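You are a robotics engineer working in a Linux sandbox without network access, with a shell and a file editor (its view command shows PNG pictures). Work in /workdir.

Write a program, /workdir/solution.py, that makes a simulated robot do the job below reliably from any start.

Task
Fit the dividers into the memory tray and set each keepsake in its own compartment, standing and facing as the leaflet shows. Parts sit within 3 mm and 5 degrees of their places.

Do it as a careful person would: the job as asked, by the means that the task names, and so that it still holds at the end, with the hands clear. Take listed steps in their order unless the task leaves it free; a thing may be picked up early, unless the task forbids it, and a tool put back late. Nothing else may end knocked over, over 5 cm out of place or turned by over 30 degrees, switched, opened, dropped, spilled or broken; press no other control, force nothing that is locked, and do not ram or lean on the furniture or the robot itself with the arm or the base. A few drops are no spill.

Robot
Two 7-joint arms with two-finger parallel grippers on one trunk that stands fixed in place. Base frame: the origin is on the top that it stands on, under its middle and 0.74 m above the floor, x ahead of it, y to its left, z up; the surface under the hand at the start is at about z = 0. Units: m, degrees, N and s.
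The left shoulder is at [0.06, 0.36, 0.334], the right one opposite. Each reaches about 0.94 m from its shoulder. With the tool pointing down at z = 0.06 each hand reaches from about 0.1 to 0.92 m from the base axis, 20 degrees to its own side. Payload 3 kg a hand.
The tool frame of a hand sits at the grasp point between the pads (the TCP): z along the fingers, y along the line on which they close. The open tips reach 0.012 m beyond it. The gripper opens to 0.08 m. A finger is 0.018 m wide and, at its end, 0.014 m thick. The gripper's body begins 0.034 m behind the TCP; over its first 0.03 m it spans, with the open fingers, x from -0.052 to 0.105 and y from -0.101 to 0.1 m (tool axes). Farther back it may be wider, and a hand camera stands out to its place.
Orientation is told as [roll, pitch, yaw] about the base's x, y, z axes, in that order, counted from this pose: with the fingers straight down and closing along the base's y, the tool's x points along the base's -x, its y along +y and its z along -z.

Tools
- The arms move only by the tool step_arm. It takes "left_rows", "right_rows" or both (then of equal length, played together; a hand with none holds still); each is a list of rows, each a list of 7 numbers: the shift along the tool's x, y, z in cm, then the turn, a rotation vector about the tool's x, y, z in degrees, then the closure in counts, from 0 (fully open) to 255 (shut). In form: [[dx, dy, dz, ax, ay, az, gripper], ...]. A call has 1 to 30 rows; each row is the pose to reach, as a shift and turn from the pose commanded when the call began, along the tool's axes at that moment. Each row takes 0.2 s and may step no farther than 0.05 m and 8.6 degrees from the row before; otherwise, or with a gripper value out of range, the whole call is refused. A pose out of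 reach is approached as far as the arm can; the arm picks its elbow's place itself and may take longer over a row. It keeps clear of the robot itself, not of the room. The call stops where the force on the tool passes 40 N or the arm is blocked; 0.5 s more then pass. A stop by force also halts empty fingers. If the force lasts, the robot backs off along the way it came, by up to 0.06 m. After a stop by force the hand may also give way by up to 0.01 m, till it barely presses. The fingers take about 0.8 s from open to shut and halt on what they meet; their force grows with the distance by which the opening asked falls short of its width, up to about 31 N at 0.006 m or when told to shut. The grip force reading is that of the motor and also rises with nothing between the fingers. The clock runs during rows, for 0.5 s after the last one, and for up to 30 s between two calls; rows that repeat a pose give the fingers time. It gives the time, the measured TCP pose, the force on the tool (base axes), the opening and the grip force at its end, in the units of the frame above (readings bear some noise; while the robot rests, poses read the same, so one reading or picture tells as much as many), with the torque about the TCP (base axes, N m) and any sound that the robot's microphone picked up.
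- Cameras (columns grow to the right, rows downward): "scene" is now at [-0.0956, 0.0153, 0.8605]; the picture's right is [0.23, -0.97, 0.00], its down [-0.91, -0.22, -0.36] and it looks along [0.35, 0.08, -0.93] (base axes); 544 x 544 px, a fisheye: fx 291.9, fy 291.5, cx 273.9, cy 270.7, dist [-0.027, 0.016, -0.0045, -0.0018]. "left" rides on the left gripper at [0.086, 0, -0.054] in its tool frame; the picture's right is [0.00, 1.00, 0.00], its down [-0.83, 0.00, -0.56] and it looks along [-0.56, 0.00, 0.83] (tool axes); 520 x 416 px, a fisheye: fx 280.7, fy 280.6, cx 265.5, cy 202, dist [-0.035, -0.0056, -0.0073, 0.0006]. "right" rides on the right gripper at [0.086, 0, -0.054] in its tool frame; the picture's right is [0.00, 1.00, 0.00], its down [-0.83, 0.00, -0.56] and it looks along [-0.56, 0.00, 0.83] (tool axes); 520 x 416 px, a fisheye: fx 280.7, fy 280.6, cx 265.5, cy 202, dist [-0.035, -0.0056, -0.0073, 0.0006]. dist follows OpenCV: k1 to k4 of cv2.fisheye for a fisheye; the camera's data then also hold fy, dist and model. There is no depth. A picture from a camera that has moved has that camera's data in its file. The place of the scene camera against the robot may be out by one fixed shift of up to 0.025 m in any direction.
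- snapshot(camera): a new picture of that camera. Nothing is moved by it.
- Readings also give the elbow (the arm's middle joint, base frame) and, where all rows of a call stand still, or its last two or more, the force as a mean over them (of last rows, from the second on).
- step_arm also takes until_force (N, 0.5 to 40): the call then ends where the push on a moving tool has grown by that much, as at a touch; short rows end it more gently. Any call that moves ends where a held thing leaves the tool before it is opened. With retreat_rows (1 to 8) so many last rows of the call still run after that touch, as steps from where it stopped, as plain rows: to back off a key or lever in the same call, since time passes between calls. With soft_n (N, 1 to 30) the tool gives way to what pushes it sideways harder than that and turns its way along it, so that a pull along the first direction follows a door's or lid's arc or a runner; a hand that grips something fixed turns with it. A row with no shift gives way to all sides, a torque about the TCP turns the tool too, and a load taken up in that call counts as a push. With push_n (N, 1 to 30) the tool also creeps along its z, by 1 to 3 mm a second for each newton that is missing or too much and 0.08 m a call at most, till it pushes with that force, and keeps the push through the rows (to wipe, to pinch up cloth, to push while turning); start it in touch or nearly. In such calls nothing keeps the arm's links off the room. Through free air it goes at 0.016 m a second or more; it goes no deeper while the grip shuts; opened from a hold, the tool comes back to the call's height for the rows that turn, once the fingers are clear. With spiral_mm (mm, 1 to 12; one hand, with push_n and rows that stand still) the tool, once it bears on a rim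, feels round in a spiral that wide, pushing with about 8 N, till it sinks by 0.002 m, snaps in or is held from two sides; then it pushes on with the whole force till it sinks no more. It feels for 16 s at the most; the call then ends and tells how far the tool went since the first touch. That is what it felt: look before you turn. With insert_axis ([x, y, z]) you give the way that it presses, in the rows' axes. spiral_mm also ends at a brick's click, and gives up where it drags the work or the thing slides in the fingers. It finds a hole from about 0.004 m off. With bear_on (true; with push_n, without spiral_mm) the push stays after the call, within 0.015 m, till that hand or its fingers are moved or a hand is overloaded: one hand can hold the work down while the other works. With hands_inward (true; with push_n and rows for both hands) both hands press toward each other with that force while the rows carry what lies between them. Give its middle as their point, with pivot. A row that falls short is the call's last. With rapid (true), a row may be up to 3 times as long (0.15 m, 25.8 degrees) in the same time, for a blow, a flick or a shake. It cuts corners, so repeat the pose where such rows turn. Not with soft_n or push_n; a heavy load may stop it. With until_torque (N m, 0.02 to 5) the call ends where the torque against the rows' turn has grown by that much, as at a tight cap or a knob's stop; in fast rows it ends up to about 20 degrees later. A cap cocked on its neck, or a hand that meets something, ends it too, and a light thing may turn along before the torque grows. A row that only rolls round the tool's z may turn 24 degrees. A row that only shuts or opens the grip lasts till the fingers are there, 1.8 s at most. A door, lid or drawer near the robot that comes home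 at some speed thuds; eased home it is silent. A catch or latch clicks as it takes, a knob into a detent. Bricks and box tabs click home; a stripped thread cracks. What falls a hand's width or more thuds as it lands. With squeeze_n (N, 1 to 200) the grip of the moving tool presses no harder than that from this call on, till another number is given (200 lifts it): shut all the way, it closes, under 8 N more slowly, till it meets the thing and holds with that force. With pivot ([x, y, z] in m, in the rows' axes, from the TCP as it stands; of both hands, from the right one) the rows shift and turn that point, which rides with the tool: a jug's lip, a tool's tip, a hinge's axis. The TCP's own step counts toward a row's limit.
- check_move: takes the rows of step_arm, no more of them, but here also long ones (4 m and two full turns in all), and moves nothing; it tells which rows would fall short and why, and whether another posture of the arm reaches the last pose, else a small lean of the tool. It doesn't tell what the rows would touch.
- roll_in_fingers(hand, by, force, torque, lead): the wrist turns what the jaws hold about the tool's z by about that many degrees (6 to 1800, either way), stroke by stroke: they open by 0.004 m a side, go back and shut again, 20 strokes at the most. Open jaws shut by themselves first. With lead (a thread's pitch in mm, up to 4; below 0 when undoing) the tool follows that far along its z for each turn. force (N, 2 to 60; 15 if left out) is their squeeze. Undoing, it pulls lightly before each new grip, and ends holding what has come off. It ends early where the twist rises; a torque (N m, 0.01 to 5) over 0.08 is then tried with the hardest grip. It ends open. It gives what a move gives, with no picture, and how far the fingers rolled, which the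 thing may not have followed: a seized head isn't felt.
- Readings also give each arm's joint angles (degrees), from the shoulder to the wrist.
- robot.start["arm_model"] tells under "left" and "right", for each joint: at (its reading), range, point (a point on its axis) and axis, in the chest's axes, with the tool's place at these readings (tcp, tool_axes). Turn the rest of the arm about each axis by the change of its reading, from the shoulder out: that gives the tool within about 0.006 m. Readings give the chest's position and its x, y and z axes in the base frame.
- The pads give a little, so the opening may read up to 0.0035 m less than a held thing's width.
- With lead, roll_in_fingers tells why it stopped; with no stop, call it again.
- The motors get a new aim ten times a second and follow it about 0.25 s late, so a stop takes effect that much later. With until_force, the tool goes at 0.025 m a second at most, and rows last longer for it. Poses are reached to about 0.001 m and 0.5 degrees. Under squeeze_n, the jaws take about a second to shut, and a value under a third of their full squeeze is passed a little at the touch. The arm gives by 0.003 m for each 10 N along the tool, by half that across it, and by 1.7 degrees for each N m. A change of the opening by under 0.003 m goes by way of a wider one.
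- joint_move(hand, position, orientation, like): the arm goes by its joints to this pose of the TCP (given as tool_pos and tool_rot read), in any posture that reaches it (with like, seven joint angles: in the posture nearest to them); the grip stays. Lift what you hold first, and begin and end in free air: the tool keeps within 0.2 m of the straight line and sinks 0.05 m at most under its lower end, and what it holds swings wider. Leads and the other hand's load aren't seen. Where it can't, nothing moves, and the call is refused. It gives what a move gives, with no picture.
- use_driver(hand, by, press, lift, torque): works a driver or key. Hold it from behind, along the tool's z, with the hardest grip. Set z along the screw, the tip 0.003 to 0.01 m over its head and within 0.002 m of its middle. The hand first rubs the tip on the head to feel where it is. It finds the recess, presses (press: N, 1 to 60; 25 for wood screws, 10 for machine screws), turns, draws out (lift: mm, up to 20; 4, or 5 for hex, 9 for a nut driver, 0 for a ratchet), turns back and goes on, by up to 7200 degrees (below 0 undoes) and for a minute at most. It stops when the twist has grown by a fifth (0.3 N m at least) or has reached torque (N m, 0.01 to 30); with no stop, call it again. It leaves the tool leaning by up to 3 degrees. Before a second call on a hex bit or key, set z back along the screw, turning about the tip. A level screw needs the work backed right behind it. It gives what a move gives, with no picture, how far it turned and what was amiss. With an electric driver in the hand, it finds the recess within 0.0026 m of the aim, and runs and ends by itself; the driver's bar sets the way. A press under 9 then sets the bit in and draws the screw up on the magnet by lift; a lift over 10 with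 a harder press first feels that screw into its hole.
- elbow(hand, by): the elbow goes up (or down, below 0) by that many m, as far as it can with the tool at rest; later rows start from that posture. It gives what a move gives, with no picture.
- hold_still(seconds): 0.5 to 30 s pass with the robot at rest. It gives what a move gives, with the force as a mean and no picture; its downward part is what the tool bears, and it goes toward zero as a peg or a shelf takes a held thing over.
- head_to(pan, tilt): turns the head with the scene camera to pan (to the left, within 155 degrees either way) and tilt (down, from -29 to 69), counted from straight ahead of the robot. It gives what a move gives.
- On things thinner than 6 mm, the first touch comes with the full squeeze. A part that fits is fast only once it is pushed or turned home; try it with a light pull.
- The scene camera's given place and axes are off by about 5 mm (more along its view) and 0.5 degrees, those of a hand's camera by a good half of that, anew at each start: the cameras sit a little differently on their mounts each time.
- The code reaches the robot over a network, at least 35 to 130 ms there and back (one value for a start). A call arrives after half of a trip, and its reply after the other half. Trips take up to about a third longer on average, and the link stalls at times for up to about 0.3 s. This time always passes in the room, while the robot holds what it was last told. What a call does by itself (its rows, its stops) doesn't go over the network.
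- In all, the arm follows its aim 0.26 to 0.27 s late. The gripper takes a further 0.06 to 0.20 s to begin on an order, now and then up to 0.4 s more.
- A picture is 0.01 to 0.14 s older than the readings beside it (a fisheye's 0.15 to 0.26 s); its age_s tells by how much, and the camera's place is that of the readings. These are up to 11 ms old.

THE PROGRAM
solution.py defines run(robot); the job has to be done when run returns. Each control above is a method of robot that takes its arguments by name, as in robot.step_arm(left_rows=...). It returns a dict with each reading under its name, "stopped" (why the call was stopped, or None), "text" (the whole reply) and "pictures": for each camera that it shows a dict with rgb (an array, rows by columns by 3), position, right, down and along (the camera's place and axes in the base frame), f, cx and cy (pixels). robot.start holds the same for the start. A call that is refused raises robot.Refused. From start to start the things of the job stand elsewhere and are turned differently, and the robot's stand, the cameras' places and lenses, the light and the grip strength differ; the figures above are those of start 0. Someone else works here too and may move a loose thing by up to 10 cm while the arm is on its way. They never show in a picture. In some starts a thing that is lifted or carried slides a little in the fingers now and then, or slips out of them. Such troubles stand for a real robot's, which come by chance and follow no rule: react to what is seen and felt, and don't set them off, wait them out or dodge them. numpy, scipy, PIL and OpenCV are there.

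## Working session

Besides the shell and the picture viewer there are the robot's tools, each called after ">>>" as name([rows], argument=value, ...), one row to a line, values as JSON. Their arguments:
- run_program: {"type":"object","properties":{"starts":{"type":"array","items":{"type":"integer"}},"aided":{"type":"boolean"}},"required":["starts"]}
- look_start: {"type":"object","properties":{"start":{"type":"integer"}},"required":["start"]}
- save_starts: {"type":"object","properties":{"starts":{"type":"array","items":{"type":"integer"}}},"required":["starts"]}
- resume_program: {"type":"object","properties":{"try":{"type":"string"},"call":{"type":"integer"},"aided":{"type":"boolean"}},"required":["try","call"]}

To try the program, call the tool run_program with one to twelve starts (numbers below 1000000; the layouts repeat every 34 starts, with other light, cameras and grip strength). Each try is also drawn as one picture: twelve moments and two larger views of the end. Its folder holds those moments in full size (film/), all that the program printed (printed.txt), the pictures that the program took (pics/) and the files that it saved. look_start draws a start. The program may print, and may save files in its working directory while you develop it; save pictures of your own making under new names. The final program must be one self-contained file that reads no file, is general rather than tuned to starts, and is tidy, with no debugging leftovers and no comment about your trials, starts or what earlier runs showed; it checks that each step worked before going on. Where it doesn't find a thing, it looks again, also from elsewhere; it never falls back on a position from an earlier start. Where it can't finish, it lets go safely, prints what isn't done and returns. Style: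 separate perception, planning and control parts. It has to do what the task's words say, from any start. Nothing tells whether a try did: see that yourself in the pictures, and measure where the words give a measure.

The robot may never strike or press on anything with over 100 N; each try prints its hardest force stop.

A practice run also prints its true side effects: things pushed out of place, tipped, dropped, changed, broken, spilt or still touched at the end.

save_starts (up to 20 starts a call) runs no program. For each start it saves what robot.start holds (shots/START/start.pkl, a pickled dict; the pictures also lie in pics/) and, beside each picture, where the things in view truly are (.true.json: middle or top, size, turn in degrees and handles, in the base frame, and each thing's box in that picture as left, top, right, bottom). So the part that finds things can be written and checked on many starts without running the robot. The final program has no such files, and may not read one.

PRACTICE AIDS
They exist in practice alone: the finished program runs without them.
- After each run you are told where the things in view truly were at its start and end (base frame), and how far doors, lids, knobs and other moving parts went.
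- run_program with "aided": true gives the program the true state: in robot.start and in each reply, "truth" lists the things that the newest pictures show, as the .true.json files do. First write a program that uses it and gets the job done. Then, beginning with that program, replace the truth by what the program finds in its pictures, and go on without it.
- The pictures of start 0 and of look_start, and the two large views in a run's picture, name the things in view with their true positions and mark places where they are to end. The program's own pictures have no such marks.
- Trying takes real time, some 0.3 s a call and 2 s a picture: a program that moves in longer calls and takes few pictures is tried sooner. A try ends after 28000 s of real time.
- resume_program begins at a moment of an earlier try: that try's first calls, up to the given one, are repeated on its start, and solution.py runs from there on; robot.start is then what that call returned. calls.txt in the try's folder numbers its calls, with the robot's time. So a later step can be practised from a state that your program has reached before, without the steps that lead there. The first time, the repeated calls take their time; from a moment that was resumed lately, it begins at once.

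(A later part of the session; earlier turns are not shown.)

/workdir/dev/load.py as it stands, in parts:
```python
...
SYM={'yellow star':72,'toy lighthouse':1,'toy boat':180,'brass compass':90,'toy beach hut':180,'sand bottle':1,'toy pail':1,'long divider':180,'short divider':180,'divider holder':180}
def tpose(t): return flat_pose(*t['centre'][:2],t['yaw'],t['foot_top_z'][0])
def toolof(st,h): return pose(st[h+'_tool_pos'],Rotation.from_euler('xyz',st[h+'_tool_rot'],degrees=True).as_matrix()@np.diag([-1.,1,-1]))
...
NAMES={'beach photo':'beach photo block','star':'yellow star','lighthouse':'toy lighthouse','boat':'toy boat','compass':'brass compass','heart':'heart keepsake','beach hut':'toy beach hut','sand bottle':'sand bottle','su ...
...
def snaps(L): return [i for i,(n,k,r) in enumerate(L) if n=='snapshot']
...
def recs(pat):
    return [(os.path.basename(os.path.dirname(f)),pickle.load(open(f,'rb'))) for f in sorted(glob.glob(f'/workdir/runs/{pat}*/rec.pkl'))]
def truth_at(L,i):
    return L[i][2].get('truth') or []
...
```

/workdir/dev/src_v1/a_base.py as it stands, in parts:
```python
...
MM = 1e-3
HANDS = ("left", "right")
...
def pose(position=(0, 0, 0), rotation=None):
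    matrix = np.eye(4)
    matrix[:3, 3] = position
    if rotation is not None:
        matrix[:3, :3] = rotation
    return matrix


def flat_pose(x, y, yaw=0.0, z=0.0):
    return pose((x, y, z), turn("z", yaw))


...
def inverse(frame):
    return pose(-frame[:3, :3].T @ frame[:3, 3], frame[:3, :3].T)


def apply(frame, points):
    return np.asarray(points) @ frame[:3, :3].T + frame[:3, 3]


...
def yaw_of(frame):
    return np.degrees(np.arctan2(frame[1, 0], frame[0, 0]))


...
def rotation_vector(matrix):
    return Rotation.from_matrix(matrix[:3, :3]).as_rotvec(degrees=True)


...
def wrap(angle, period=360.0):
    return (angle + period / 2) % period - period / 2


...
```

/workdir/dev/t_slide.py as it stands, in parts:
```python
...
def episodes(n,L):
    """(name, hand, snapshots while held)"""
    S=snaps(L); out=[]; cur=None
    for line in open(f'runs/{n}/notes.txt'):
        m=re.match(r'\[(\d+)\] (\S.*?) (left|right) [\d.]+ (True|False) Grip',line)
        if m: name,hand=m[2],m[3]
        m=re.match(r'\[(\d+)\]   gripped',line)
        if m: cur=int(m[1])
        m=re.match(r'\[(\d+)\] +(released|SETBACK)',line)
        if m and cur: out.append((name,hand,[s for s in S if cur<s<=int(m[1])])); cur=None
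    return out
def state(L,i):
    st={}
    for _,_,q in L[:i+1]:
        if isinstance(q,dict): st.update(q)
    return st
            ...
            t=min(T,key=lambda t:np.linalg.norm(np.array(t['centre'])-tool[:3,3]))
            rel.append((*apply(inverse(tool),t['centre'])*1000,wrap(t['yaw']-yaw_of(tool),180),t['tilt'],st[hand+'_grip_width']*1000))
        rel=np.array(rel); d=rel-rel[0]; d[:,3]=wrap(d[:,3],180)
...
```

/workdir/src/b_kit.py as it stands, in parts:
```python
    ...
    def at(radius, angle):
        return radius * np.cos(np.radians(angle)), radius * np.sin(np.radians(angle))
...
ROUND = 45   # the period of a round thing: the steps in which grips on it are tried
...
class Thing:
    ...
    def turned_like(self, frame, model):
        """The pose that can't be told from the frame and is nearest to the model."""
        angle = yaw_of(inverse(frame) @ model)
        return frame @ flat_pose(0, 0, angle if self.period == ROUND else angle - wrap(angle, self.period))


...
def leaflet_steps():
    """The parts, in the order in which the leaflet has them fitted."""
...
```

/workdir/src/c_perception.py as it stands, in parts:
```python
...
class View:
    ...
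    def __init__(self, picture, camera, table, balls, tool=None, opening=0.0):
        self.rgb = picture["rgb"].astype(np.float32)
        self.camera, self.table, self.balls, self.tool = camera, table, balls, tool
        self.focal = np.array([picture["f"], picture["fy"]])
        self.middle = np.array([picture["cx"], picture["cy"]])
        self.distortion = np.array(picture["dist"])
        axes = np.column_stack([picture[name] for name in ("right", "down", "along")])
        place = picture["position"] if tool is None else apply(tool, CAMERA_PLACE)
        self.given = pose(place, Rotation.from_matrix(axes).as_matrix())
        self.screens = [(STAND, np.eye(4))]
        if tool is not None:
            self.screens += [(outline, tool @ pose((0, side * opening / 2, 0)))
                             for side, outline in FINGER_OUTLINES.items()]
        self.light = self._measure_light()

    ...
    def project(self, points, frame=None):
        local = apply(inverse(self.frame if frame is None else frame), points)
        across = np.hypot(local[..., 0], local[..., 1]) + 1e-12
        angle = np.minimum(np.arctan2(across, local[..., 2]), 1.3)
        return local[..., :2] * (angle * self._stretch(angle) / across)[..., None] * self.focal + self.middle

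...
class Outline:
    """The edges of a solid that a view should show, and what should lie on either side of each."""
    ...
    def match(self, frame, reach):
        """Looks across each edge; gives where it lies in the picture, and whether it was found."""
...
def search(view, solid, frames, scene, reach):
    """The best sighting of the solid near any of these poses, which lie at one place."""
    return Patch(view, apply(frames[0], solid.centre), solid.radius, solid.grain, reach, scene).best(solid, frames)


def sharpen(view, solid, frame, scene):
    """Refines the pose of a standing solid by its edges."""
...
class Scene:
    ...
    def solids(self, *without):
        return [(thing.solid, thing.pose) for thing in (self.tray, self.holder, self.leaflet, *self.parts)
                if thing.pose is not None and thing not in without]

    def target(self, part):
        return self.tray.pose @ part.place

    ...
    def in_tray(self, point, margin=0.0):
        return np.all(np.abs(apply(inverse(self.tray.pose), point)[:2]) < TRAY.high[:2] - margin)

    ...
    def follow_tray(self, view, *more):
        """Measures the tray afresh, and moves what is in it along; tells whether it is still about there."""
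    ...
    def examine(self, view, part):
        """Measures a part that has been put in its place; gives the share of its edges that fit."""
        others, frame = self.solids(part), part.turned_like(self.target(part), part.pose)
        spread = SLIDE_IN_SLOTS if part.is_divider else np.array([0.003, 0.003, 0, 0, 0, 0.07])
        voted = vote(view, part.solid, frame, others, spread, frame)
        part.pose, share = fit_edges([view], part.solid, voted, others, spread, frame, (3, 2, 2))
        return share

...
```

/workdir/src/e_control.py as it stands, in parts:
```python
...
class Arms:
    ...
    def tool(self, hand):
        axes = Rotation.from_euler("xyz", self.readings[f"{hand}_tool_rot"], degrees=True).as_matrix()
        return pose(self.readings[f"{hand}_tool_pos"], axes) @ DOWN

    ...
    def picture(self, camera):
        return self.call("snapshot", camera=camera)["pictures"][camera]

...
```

```bash
cd /workdir; cat > dev/t_exam.py <<'E'
exec(open('/workdir/dev/t_slide.py').read().split("if __name__")[0])
def exam_cases(pat):
    for n,L in recs(pat):
        name=None
        for line in open(f'runs/{n}/notes.txt'):
            m=re.match(r'\[(\d+)\] (\S.*?) (left|right) [\d.]+ (True|False) Grip',line)
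            if m: name,hand=m[2],m[3]
            m=re.match(r'\[(\d+)\]   error (.*)',line)
            if m:
                i=int(m[1]); sc,v=at(L,i)
                p=[p for p in sc.parts if p.name==name and p.pose is not None and not p.fitted and sc.in_tray(p.pose[:3,3])][-1]
                T=[t for t in truth_at(L,i) if t['name']==NAMES[name]]
                t=min(T,key=lambda t:np.linalg.norm(np.array(t['centre'])-p.pose[:3,3])) if T else None
                yield n,i,sc,v,p,t,m[2],L
def terr(sc,p,t):
    P=tpose(t)@pose((0,-0.0019 if p.name=='star' else 0,0)); e=inverse(sc.target(p))@P
    return e[:3,3]*1000,(0 if p.period==ROUND else wrap(yaw_of(e),p.period))
if __name__=='__main__':
  for n,i,sc,v,p,t,txt,L in exam_cases(sys.argv[1]):
    if len(sys.argv)>2 and not re.search(sys.argv[2],p.name): continue
    sc.follow_tray.__func__.__globals__['print']=lambda *a:None
    sc.follow_tray(v); P0=p.pose; share=sc.examine(v,p); e=inverse(sc.target(p))@p.turned_like(p.pose,sc.target(p))
    te,ty=terr(sc,p,t); d=(e[:3,3]*1000-te)
    sys.stdout.write(f"{n[4:]}:{i} {p.name[:9]:9s} true {te.round(1)} {ty:.0f} t{t['tilt']} | est-true {d.round(1)} in tool {(d@sc.target(p)[:3,:3].T@v.tool[:3,:3])[:2].round(1)} {rotation_vector(e).round(1)} e{share:.2f}\n")
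E
python dev/t_exam.py 016 | sed 's/  */ /g'; sed -n '/^\[58[0-9]\]\|^\[59[0-9]\]/p' runs/016_start0/notes.txt | cut -c1-170
```

```text
start0:206 long divi true [-0.4 -0.1 0. ] -0 t0 | est-true [ 1. -0.1 -3.2] in tool [-0.7 0.8] [-0. -2.2 0. ] e0.62
start0:510 star true [-1.9 3.3 0. ] 1 t0 | est-true [-0. 0.1 0. ] in tool [ 0.1 -0. ] [0. 0. 0.5] e0.82
start0:543 lighthous true [ 2.8 0.2 -0. ] 0 t0 | est-true [-0. 0.2 0. ] in tool [-0.2 -0.2] [ 0. 0. -0.] e0.67
start0:578 boat true [ 1. -0.8 -0. ] 2 t0 | est-true [-0.7 0.3 0. ] in tool [-0.7 -0.3] [0. 0. 2.] e0.87
start0:642 compass true [-0.4 1.3 -0. ] 0 t0 | est-true [0.1 0.5 0. ] in tool [0.5 0.1] [0. 0. 0.3] e0.62
start0:825 beach hut true [-1.4 -1.2 -0. ] 0 t0 | est-true [0.8 0.2 0. ] in tool [-0.8 0.2] [0. 0. 0.5] e0.95
start0:859 sand bott true [ 0.4 -0. -0. ] 0 t0 | est-true [ 0.1 -0. 0. ] in tool [0.1 0.1] [ 0. 0. -0.] e0.79
start0:902 sunset ph true [-0.9 3.5 -0. ] 0 t0 | est-true [-0.3 0.6 0. ] in tool [-0.6 0.3] [ 0. 0. -0.1] e0.88
start0:934 pail true [-0.8 3.2 -0. ] 0 t0 | est-true [ 0.7 -1.1 0. ] in tool [-1.1 0.7] [0. 0. 0.] e0.66
start1:78 long divi true [-0.6 -0.5 0. ] 0 t0 | est-true [0.4 1.1 0.5] in tool [ 1. -0.6] [ 0. -0. 0.] e0.89
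start1:110 long divi true [0.6 0.2 0. ] -0 t0 | est-true [0. 0.4 0.6] in tool [ 0.3 -0.3] [ 0. -0.3 0. ] e0.91
start1:433 star true [ 2.7 -1.9 0. ] -1 t0 | est-true [-1. 0.3 0. ] in tool [-0.6 0.9] [ 0. 0. -0.] e0.77
start1:467 lighthous true [ 0.1 1.4 -0. ] 0 t0 | est-true [ 0.2 -0.4 0. ] in tool [-0.4 0.2] [0. 0. 0.] e0.74
start1:497 boat true [-1.6 0.2 -0. ] 2 t0 | est-true [0.3 0.1 0. ] in tool [-0.3 0.1] [0. 0. 3.] e0.75
start1:525 compass true [ 0.6 -0.9 -0. ] -1 t0 | est-true [-0.5 0.3 0. ] in tool [-0.3 0.5] [ 0. 0. -0.] e0.78
start1:554 heart true [-0.8 -0.4 -0. ] -1 t0 | est-true [-0.9 -0.2 0. ] in tool [0.2 0.9] [ 0. 0. -1.1] e0.87
start1:580 beach hut true [ 4.2 1. -0. ] 0 t0 | est-true [ 0.1 -1.2 0. ] in tool [0.1 1.2] [0. 0. 0.5] e0.98
start1:639 sunset ph true [-1. 0.9 -0. ] 0 t0 | est-true [ 0.5 -0.5 0. ] in tool [-0.5 0.5] [ 0. 0. -0.3] e0.89
start1:672 pail true [-0.1 4.6 -0. ] 0 t0 | est-true [ 0.7 -0.3 0. ] in tool [-0.3 0.7] [ 0. 0. -0.] e0.79
start5:73 long divi true [-0.5 0.3 -0. ] -0 t0 | est-true [ 0.4 2.2 -3.7] in tool [1.6 1.6] [ 0. -0.2 0.1] e0.74
start5:126 long divi true [-11.6 2.1 -1. ] -0 t6 | est-true [ 9.9 -2. 8.9] in tool [-7.3 6.9] [0. 5.3 0.1] e0.83
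start5:336 beach pho true [-1.5 1.5 -0. ] -0 t0 | est-true [ 0.6 -0.7 0. ] in tool [-0.6 -0.7] [ 0. 0. -0.] e0.90
start5:368 star true [ 1.5 2.7 -0. ] -0 t0 | est-true [ 0.2 -0.5 0. ] in tool [-0.4 0.3] [ 0. 0. -0.3] e0.86
start5:397 lighthous true [ 1.7 1.1 -0. ] 0 t0 | est-true [-0.4 -0.4 0. ] in tool [-0.5 -0. ] [ 0. 0. -0.] e0.77
start5:428 boat true [ 0.4 -0.7 -0. ] -0 t0 | est-true [-0. 0.4 0. ] in tool [-0. -0.4] [0. 0. 0.5] e0.86
start5:460 compass true [-0.6 0.3 -0. ] -0 t0 | est-true [ 0.2 -0.1 0. ] in tool [-0.1 0.2] [ 0. 0. -0.3] e0.72
start5:526 beach hut true [-0.3 -3. -0. ] -0 t0 | est-true [ 0. 0.5 -0. ] in tool [-0.5 -0. ] [ 0. 0. -0.6] e0.84
[585]   see compass [328.3 -93.2   0. ] 74.87 c3.7 v1.00 e0.66
[588]   see compass [327.7 -92.9  -0. ] 74.61 c4.1 v1.00 e0.87
[591]    stop: stopped in row 4 (right hand): the force on the tool changed by as much as was asked; the commanded pose now l
[591] SETBACK Setback the fingers met something on the way down
[592] compass right 2.6 True Grip(width=36, tips=6.5, angle=0, x=0, y=0, cost=0) 0
[595]   see compass [328.4 -92.8   0. ] 164.76 c3.7 v1.00 e0.64
[598]   see compass [327.6 -92.8   0. ] 164.55 c4.2 v1.00 e0.86
```

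```bash
cd /workdir; cat > dev/t_seq.py <<'E'
exec(open('/workdir/dev/t_slide.py').read().split("if __name__")[0])
def seq(run,end,name):
    L=recs(run)[0][1]; lines=open(f'runs/{run}/notes.txt').read().split('\n')
    start=max(int(m[1]) for l in lines if (m:=re.match(r'\[(\d+)\] \S.*? (left|right) [\d.]+ (True|False) Grip',l)) and int(m[1])<end)
    for i in range(start+1,end+1):
        c,k,r=L[i]
        if c=='snapshot' and k['camera'] in HANDS:
            sc,v=at(L,i); T=[t for t in truth_at(L,i) if t['name']==NAMES[name]]
            if T:
                t=min(T,key=lambda t:np.linalg.norm(np.array(t['centre'])-v.tool[:3,3]))
                print(i,'TRUE in tool',(apply(inverse(v.tool),t['centre'])*1000).round(1),round(wrap(t['yaw']-yaw_of(v.tool))),'t',t['tilt'],t['centre'],'w',state(L,i)[k['camera']+'_grip_width'])
        for l in lines:
            if l.startswith(f'[{i}]') and 'tray' not in l: print('    ',re.sub(' +',' ',l)[:100])
for a in sys.argv[1:]:
    r,e,n=a.split(':'); print('==',a); seq(r,int(e),n)
E
python dev/t_seq.py 016_start1:580:"beach hut" 016_start1:672:pail 016_start0:510:star 016_start0:543:lighthouse
```

```text
== 016_start1:580:beach hut
557 TRUE in tool [ 1.9 -0.4 88.9] 8 t 0 [0.512, -0.014, 0.017] w 0.0442
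     [557] see beach hut [511.7 -13.5 0. ] 79.48 c4.4 v1.00 e0.95
560 TRUE in tool [ 0.3  0.2 36.8] 0 t 0 [0.512, -0.014, 0.017] w 0.0442
     [560] see beach hut [511.3 -13.2 0. ] 80.29 c4.3 v1.00 e0.84
     [564] gripped 0.0273 28 [-0.9 0.5 -0.4]
565 TRUE in tool [ 1.7 -0.3 14.4] 0 t 0 [0.511, -0.014, 0.017] w 0.0273
     [565] ref [-0.4 0.7 0. ] -0.1
570 TRUE in tool [ 2.1  0.1 15. ] 0 t 0 [0.448, 0.241, 0.101] w 0.0273
     [570] held [-0.1 -0. 0.2] [ 0. -0. 0.] 1.0 0.95
573 TRUE in tool [ 2.3 -0.2 14.5] 0 t 0 [0.448, 0.241, 0.059] w 0.0273
     [573] held [-0.2 0. 0.2] [ 0. -0. 0.1] 1.0 0.97
575 TRUE in tool [ 1.9 -0.1 15.1] 0 t 0 [0.447, 0.241, 0.032] w 0.0273
     [575] held [-0.2 0.1 -0.4] [ 0. -0. 0.1] 0.93 0.85
     [576] down 0.0068 False [-0.3 0.1 6.9]
     [577] released 0.0323
580 TRUE in tool [ 3.9 -0.3 90.7] 0 t 0 [0.45, 0.241, 0.026] w 0.0323
     [580] error [ 4.3 -0.1 0. ] [0. 0. 0.5] 0.98
     [580] sand bottle left 9.9 True Grip(width=24.6, tips=9, angle=0, x=0, y=0, cost=0) 15
== 016_start1:672:pail
645 TRUE in tool [-21.5 -37.   87.5] -172 t 0 [0.059, -0.177, 0.014] w 0.0492
     [645] see pail [ 59.2 -177. 0. ] 2.71 c3.9 v1.00 e0.93
648 TRUE in tool [-0.  -0.1 34.1] -172 t 0 [0.059, -0.177, 0.014] w 0.0492
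     [648] see pail [ 58.9 -177.2 0. ] 4.2 c4.1 v1.00 e0.86
     [651] gripped 0.0315 33 [0.4 0.2 0.3]
652 TRUE in tool [-0.2 -0.1 12.7] -172 t 0 [0.059, -0.177, 0.014] w 0.0315
     [652] ref [-0. -0.1 -0. ] -0.1
658 TRUE in tool [-0.5  0.3 13.1] -172 t 0 [0.383, 0.179, 0.099] w 0.0315
     [658] held [-0. -0.1 0.1] [ 0. -0. 0.] 0.83 0.83
661 TRUE in tool [-0.  -0.1 12.8] -172 t 0 [0.383, 0.181, 0.056] w 0.0315
     [661] held [ 0. -0.2 0.1] [ 0. -0. 0.] 0.77 0.81
664 TRUE in tool [-0.  -0.1 12.5] -172 t 0 [0.383, 0.182, 0.028] w 0.0315
     [664] held [-2.5 -0.2 1.2] [-0. -1.9 0. ] 0.77 0.83
     [667] stop: stopped in row 7 (left hand): the force on the tool changed by as much as was asked; the
     [668] down 0.0 True [-1.1 0.2 -1.6]
     [669] released 0.0375
672 TRUE in tool [ 4.8 -0.6 89.5] -171 t 0 [0.383, 0.185, 0.023] w 0.0375
     [672] error [0.6 4.3 0. ] [ 0. 0. -0.] 0.79
== 016_start0:510:star
484 TRUE in tool [-0.6 -4.8 85.3] 42 t 0 [0.535, -0.155, 0.008] w 0.0514
     [484] see star [ 533. -156. -0.] 6.43 c4.1 v1.00 e0.86
487 TRUE in tool [-1.  -3.8 29.2] 36 t 0 [0.535, -0.155, 0.008] w 0.0514
     [487] see star [ 533.2 -155. 0. ] 5.94 c3.9 v1.00 e0.79
     [490] gripped 0.0352 35 [-0.1 0.1 0. ]
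491 TRUE in tool [-0.  -3.4 10.5] 36 t 1 [0.534, -0.155, 0.008] w 0.0352
     [491] ref [-0.4 1.2 0. ] -1.1
497 TRUE in tool [-0.8 -2.9 10.5] 36 t 1 [0.384, 0.096, 0.093] w 0.0352
     [497] held [-0.8 -0.1 0.1] [0. 0. 0.] 0.71 0.7 0.7 0.7
500 TRUE in tool [ 0.1 -3.5 10.1] 36 t 2 [0.384, 0.099, 0.05] w 0.0352
     [500] held [-0.8 -0.2 0.4] [-0. 0. 0.] 0.76 0.76
503 TRUE in tool [-0.1 -3.  10.3] 36 t 2 [0.384, 0.098, 0.023] w 0.0352
     [503] held [-3.3 -0.4 2.2] [-0. -2.3 -0.5] 0.69 0.81
     [506] down 0.0 False [ 0. -0.3 -2.1]
     [507] released 0.039
510 TRUE in tool [ 1.1 -5.7 84.7] 37 t 0 [0.386, 0.099, 0.018] w 0.039
     [510] error [-2. 3.3 0. ] [0. 0. 0.5] 0.82
     [510] lighthouse right 1.7 True Grip(width=22, tips=16, angle=0, x=0, y=0, cost=0) 0
== 016_start0:543:lighthouse
516 TRUE in tool [-0.8 -0.8 79.8] -99 t 0 [0.493, 0.024, 0.023] w 0.038
     [516] see lighthouse [493.5 24.4 0. ] 24.88 c4.2 v1.00 e0.77
519 TRUE in tool [ 0.7  0.5 45.1] -99 t 0 [0.493, 0.024, 0.023] w 0.038
     [519] see lighthouse [493.8 24.4 0. ] 25.53 c4.3 v1.00 e0.80
     [523] gripped 0.0211 22 [0.7 1.2 1.3]
524 TRUE in tool [0.7 0.1 3.7] -99 t 1 [0.492, 0.025, 0.023] w 0.0211
     [524] ref [-1.1 0.6 0. ] -0.1
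529 TRUE in tool [0.7 0.4 3.5] -99 t 1 [0.384, 0.034, 0.109] w 0.0211
     [529] held [ 0. -0.1 -0.1] [-0. -0. -0.] 0.81 0.84
532 TRUE in tool [0.6 0.3 3.5] -99 t 1 [0.383, 0.032, 0.064] w 0.0211
     [532] held [ 0. -0.1 -0.2] [ 0. -0.3 -0. ] 0.85 0.83
535 TRUE in tool [0.3 0.4 3.6] -99 t 1 [0.383, 0.033, 0.037] w 0.021
     [535] held [-0. -0.1 -0.2] [-0. -0.4 -0. ] 0.58 0.35 0.6 0.35
     [538] stop: stopped in row 6 (right hand): the force on the tool changed by as much as was asked; th
     [539] down 0.0 True [ 0.3 0.5 -0.3]
     [540] released 0.0258
543 TRUE in tool [ 2.7  0.4 78.7] -99 t 0 [0.382, 0.032, 0.033] w 0.0258
     [543] error [2.8 0.5 0. ] [ 0. 0. -0.] 0.67
     [543] boat left 7.7 True Grip(width=12, tips=14.5, angle=0, x=0, y=0, cost=0) 0
```

```bash
cd /workdir; python dev/t_slide.py 016; cat > dev/t_drop.py <<'E'
exec(open('/workdir/dev/t_slide.py').read().split("if __name__")[0])
rows={}
for n,L in recs(sys.argv[1]):
    txt=open(f'runs/{n}/notes.txt').read()
    for name,hand,idx in episodes(n,L):
        if 'divider' in name or len(idx)<3: continue
        m=[m for m in re.finditer(r'\[(\d+)\]   down (\S+) (\S+)',txt) if int(m[1])>=idx[-1]-1]
        if not m or int(m[0][1])>idx[-1]+6: continue
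        m=m[0]; rel=[]
        for i in idx[-3:]:
            T=[t for t in truth_at(L,i) if t['name']==NAMES[name]]; tool=toolof(state(L,i),hand)
            if T: rel.append(apply(inverse(tool),T[0]['centre'])); y0=T[0]['yaw']-yaw_of(tool)
        j=int(m[1]); tool=toolof(state(L,j),hand); tool2=toolof(state(L,j+1),hand)
        k=[s for s in snaps(L) if s>j+1][0]; T=[t for t in truth_at(L,k) if t['name']==NAMES[name]]
        if not T or not rel: continue
        d=(np.array(T[0]['centre'])-apply(tool,np.mean(rel,0)))@tool[:3,:3]*1000
        rows.setdefault(name,[]).append(f"{n[9:]}:{j} L{float(m[2])*1000:.0f}{m[3][0]} ({d[0]:.1f},{d[1]:.1f} {wrap(T[0]['yaw']-yaw_of(tool)-y0):.0f}°)")
for k,v in rows.items(): print(k[:9],' | '.join(v))
E
python dev/t_drop.py '01[36]'
```

```text
0 long divider left [184, 190, 193] (-0.8,0.7,-0.4 y0 t0 w-0.3) (-0.3,-0.3,-3.4 y-0 t6 w-0.3)
beach pho 18:244 L16F (-0.2,-0.4 0°) | 22:226 L15F (-0.8,-2.0 -2°) | 31:227 L16F (-0.5,0.4 0°) | 33:206 L16F (0.3,0.2 0°) | 5:332 L18F (0.4,0.3 0°)
star 18:270 L15T (-3.4,-8.4 -2°) | 22:258 L11T (-0.4,-2.3 0°) | 31:258 L13F (-0.2,-0.2 0°) | 33:235 L12F (1.1,-2.8 1°) | 0:506 L0F (-0.4,-0.3 1°) | 1:429 L0F (0.2,-0.1 0°) | 5:364 L0T (0.9,-0.2 0°)
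lighthous 18:296 L0F (0.3,0.8 0°) | 22:284 L0F (0.7,0.2 0°) | 31:288 L0F (0.6,-0.3 0°) | 33:261 L0F (-0.1,1.0 0°) | 0:539 L0T (1.0,-0.6 0°) | 1:463 L0T (0.3,1.7 0°) | 5:393 L0F (0.0,-0.1 0°)
boat 18:322 L0F (0.0,-0.4 0°) | 22:312 L0F (1.0,0.2 1°) | 31:363 L0F (-0.3,0.6 0°) | 33:288 L0F (0.8,-0.1 0°) | 0:574 L0F (-0.3,0.5 0°) | 1:493 L0F (-0.3,0.8 0°) | 5:424 L0T (0.0,0.3 -0°)
compass 18:352 L16T (0.5,3.5 -1°) | 22:341 L16F (-0.3,0.1 0°) | 31:392 L16F (-0.2,-0.0 0°) | 33:317 L15F (-0.0,0.0 0°) | 0:638 L0T (-0.4,-0.0 0°) | 1:521 L0T (-0.2,-0.2 0°) | 5:456 L0T (-0.7,0.1 0°)
heart 18:381 L14F (-0.3,0.2 0°) | 22:373 L16F (-0.1,0.3 0°) | 31:421 L18F (-1.8,-1.0 2°) | 33:345 L17F (-0.0,-0.2 0°) | 0:709 L0T (0.4,-0.1 0°) | 1:550 L0T (-0.6,1.9 0°)
beach hut 18:410 L2F (-0.3,1.0 0°) | 22:401 L0F (0.1,0.9 1°) | 31:452 L0F (-0.2,1.1 0°) | 33:371 L1F (-0.3,-0.1 0°) | 0:821 L6F (0.4,-0.3 0°) | 1:576 L7F (2.7,-0.2 0°) | 5:522 L13F (1.2,0.0 0°)
sand bott 18:436 L12F (7.5,1.8 1°) | 22:428 L14F (0.1,-0.5 0°) | 31:481 L14F (0.3,0.2 1°) | 33:398 L14F (-0.3,0.0 1°) | 0:855 L0T (-0.7,0.7 -0°)
pail 18:524 L19F (0.1,-0.8 2°) | 22:484 L3T (-3.6,2.7 2°) | 31:545 L6F (-0.2,0.9 0°) | 33:461 L5F (0.4,0.2 0°) | 0:671 L0T (0.0,0.3 0°) | 0:930 L0T (0.2,-0.2 0°) | 1:668 L0T (0.3,-0.3 1°)
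sunset ph 22:454 L15F (-0.4,0.5 0°) | 31:512 L16F (-0.1,1.2 2°) | 33:427 L16F (0.2,-0.6 0°) | 0:898 L0T (0.1,1.0 0°) | 1:635 L0T (-0.5,-0.0 0°)Traceback (most recent call last):
  File "/workdir/dev/t_slide.py", line 28, in <module>
    rel=np.array(rel); d=rel-rel[0]; d[:,3]=wrap(d[:,3],180)
                             ~~~^^^
IndexError: index 0 is out of bounds for axis 0 with size 0
```

```bash
cd /workdir; cat > dev/t_bundle.py <<'E'
exec(open('/workdir/dev/t_slide.py').read().split("if __name__")[0])
import builtins
def cases(pat):
    """views of keepsakes standing on the table, close up, with the truth"""
    out={}
    for n,L in recs(pat):
        for i in snaps(L):
            if L[i][1]['camera']=='scene' or 'belief' not in L[i][2] or i<40: continue
            sc=None
            for p in leaflet_steps()[5:]:
                T=[t for t in truth_at(L,i) if t['name']==NAMES[p.name] and t['tilt']==0 and t['foot_top_z'][0]==0]
                if not T: continue
                pos=np.array(L[i][2]['pictures'][L[i][1]['camera']]['position'])
                if np.linalg.norm(pos-T[0]['centre'])>0.21: continue
                if sc is None: sc,v=at(L,i)
                if np.linalg.norm(apply(inverse(v.tool),T[0]['centre'])[:2])>0.05: continue
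                q=[q for q in sc.parts if q.name==p.name][0]
                out.setdefault(p.name,[]).append((n,i,v,sc.solids(q),T[0]))
    return out
C=cases(sys.argv[1])
for p in leaflet_steps()[5:]:
    if len(sys.argv)>2 and not re.search(sys.argv[2],p.name): continue
    S=p.solid; obs=[]; inst={}; bias={}
    off=pose((0,-0.0019 if p.name=='star' else 0,0))
    for n,i,v,others,t in C[p.name]:
        P=tpose(t)@off; s=sharpen(v,S,P,others)
        if s.edge_share<0.6 or np.linalg.norm(s.pose[:3,3]-P[:3,3])>0.004: continue
        h=apply(inverse(v.tool),t['centre'])[2]; bias.setdefault(0 if h>0.06 else 1 if h>0.022 else 2,[]).append([*((s.pose-P)[:3,3]@v.tool[:3,:3])[:2]*1000,*((s.pose-P)[:3,3]@P[:3,:3])[:2]*1000,s.edge_share])
        ol=Outline(v,S,s.pose,others); px,found=ol.match(s.pose,2.5)
        k=inst.setdefault((n,tuple(t['centre']),t['yaw']),len(inst)); obs.append((k,v,P,ol,px,found))
    flat=np.abs(S.edge_tangents[:,2])<0.05; zs=(S.edge_points[:,2]*1000).round(0)
    size=np.abs(S.edge_points[:,:2]).max(1) if p.period!=ROUND and p.name!='compass' else np.linalg.norm(S.edge_points[:,:2],axis=1)
    keys=sorted({(z,) for z in zs[flat]}); grp=np.array([keys.index((z,)) if f else len(keys) for z,f in zip(zs,flat)])
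    ng=len(keys)+1; rnd=p.period in (ROUND,90,72)
    def pts(x):
        g=x[:3*ng].reshape(ng,3)[grp]; E=S.edge_points.copy(); ext=np.array([np.abs(E[grp==k]).max(0) if (grp==k).any() else np.ones(3) for k in range(ng)])[grp]+1e-6
        E[:,0]+=g[:,0]*MM*E[:,0]/ext[:,0]; E[:,1]+=g[:,0 if rnd else 1]*MM*E[:,1]/ext[:,1]; E[:,2]+=g[:,2]*MM
        return E+[0,x[3*ng]*MM*(p.name in('heart','star')),0]
    def res(x):
        E=pts(x); q=x[3*ng+1:].reshape(-1,3); r=[]
        for k,v,P,ol,px,found in obs:
            F=P@flat_pose(q[k,0]*MM,q[k,1]*MM,q[k,2]); r.append(0.3*np.sum((v.project(apply(F,E[ol.index]))-px)*ol.across,1)[found])
        return np.concatenate([*r,(q/[.3,.3,.3]).ravel()*0.3,x[:3*ng+1]*0.05])
    R=least_squares(res,np.zeros(3*ng+1+3*len(inst)),loss='soft_l1',f_scale=0.2,max_nfev=25)
    cnt=np.bincount(np.concatenate([grp[o[3].index[o[5]]] for o in obs]),minlength=ng)
    print(p.name,len(inst),len(obs),'yoff',R.x[3*ng].round(2),'bias',' | '.join(f'{k}: '+' '.join(f'{a:.1f}' for a in np.mean(b,0)) for k,b in sorted(bias.items())))
    print('    ',' ; '.join(f"z{(keys+[('v',)])[k][0]} n{cnt[k]}: "+(f"r{R.x[3*k]:+.1f}" if rnd else f"x{R.x[3*k]:+.1f} y{R.x[3*k+1]:+.1f}")+f" z{R.x[3*k+2]:+.1f}" for k in range(ng) if cnt[k]>15),flush=True)
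E
export OMP_NUM_THREADS=1 OPENBLAS_NUM_THREADS=1; time python dev/t_bundle.py '01[36]'
```

```text
beach photo 11 22 yoff -0.0 bias 0: -0.5 0.3 0.4 0.4 0.8 | 1: -1.2 0.3 0.7 0.6 0.8 | 2: -1.4 0.4 0.6 0.9 0.7
     z0.0 n596: x-0.2 y-0.3 z+1.4 ; z16.0 n1955: x-0.3 y-0.2 z+0.6 ; z17.0 n4568: x-0.3 y-0.3 z+1.4 ; zv n452: x-0.4 y-0.3 z-4.0
star 9 18 yoff 0.19 bias 0: -0.4 0.1 -0.0 0.2 0.9 | 1: -0.8 0.2 -0.1 0.5 0.8 | 2: -0.8 0.4 -0.1 0.8 0.8
     z0.0 n632: r-0.0 z+1.3 ; z16.0 n1544: r-0.0 z+0.3 ; zv n585: r-0.6 z-17.1
lighthouse 8 18 yoff 0.0 bias 0: -0.8 0.0 0.1 0.1 0.8 | 1: -1.2 0.1 0.4 0.3 0.8 | 2: -1.6 0.2 0.5 0.6 0.7
     z0.0 n429: r+0.0 z+0.6 ; z7.0 n447: r-0.4 z+1.3 ; z15.0 n409: r-0.3 z+1.2 ; z31.0 n75: r+0.0 z+0.7 ; z33.0 n775: r+0.1 z+1.2 ; z40.0 n451: r+0.5 z+0.3 ; zv n1474: r-0.1 z+0.8
boat 11 20 yoff -0.0 bias 0: -0.7 0.2 -0.2 0.1 0.8 | 1: -0.9 0.3 0.0 0.1 0.7 | 2: -1.2 0.6 1.2 0.6 0.7
     z0.0 n410: x-0.5 y-0.1 z+1.4 ; z13.0 n1326: x-0.5 y-0.5 z+1.0 ; z22.0 n721: x+0.0 y+0.0 z+1.2 ; z30.0 n181: x-0.3 y+0.0 z+0.6 ; zv n894: x-0.6 y-0.1 z-4.6
compass 12 26 yoff 0.0 bias 0: -0.1 -0.1 0.0 0.2 0.8 | 1: -0.7 0.1 -0.2 0.1 0.9 | 2: -1.2 0.4 -0.1 0.1 0.8
     z0.0 n779: r-0.2 z+0.8 ; z14.0 n644: r-0.2 z+0.9 ; z16.0 n3957: r-0.1 z+1.1 ; zv n763: r-0.2 z+1.1
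heart 12 25 yoff -0.19 bias 0: -0.4 0.4 -0.4 -0.2 0.9 | 1: -0.5 0.5 -0.4 -0.1 0.9 | 2: -0.9 0.4 -0.4 0.1 0.9
     z0.0 n704: x-0.2 y-0.3 z+0.3 ; z16.0 n1791: x-0.1 y-0.1 z+0.3 ; zv n746: x-0.1 y-0.0 z-2.4
beach hut 13 23 yoff 0.0 bias 0: -0.2 -0.1 0.2 -0.1 0.9 | 1: -0.5 0.1 0.1 -0.1 0.9 | 2: -1.0 0.3 0.1 0.0 0.9
     z0.0 n502: x-0.3 y+0.2 z+1.2 ; z18.0 n49: x+0.1 y-0.6 z+1.1 ; z22.0 n378: x-0.0 y-0.3 z+0.8 ; z33.0 n377: x+0.0 y+1.3 z+0.6 ; zv n1707: x-0.2 y-0.0 z+0.3
sand bottle 9 16 yoff -0.0 bias 0: -0.7 -0.0 -0.1 0.0 0.8 | 1: -0.8 0.0 -0.2 0.0 0.7 | 2: -0.8 0.2 0.0 0.1 0.7
     z0.0 n352: r-0.3 z+0.2 ; z24.0 n228: r+0.2 z+0.2 ; z36.0 n405: r+0.2 z+0.2 ; z41.0 n469: r+0.4 z+0.3 ; zv n1321: r+0.2 z+0.6
sunset photo 11 22 yoff 0.0 bias 0: -0.9 0.2 0.5 0.1 0.9 | 1: -1.6 0.4 0.2 -0.1 0.8 | 2: -1.6 0.4 0.3 -0.4 0.8
     z0.0 n511: x+0.1 y+0.1 z+1.9 ; z16.0 n1928: x-0.1 y-0.3 z+0.8 ; z17.0 n4413: x-0.3 y-0.3 z+1.5 ; zv n484: x-0.2 y-0.4 z-10.7
pail 9 21 yoff -0.0 bias 0: 0.0 -0.0 -0.2 -0.1 0.8 | 1: -0.2 -0.0 -0.3 -0.2 0.9 | 2: -0.2 0.2 0.2 -0.0 0.9
     z0.0 n369: r+0.1 z+0.7 ; z27.0 n1393: r-0.1 z+0.6 ; zv n1146: r-2.2 z-11.8
real	2m29.192s
user	2m20.481s
sys	0m7.377s
```

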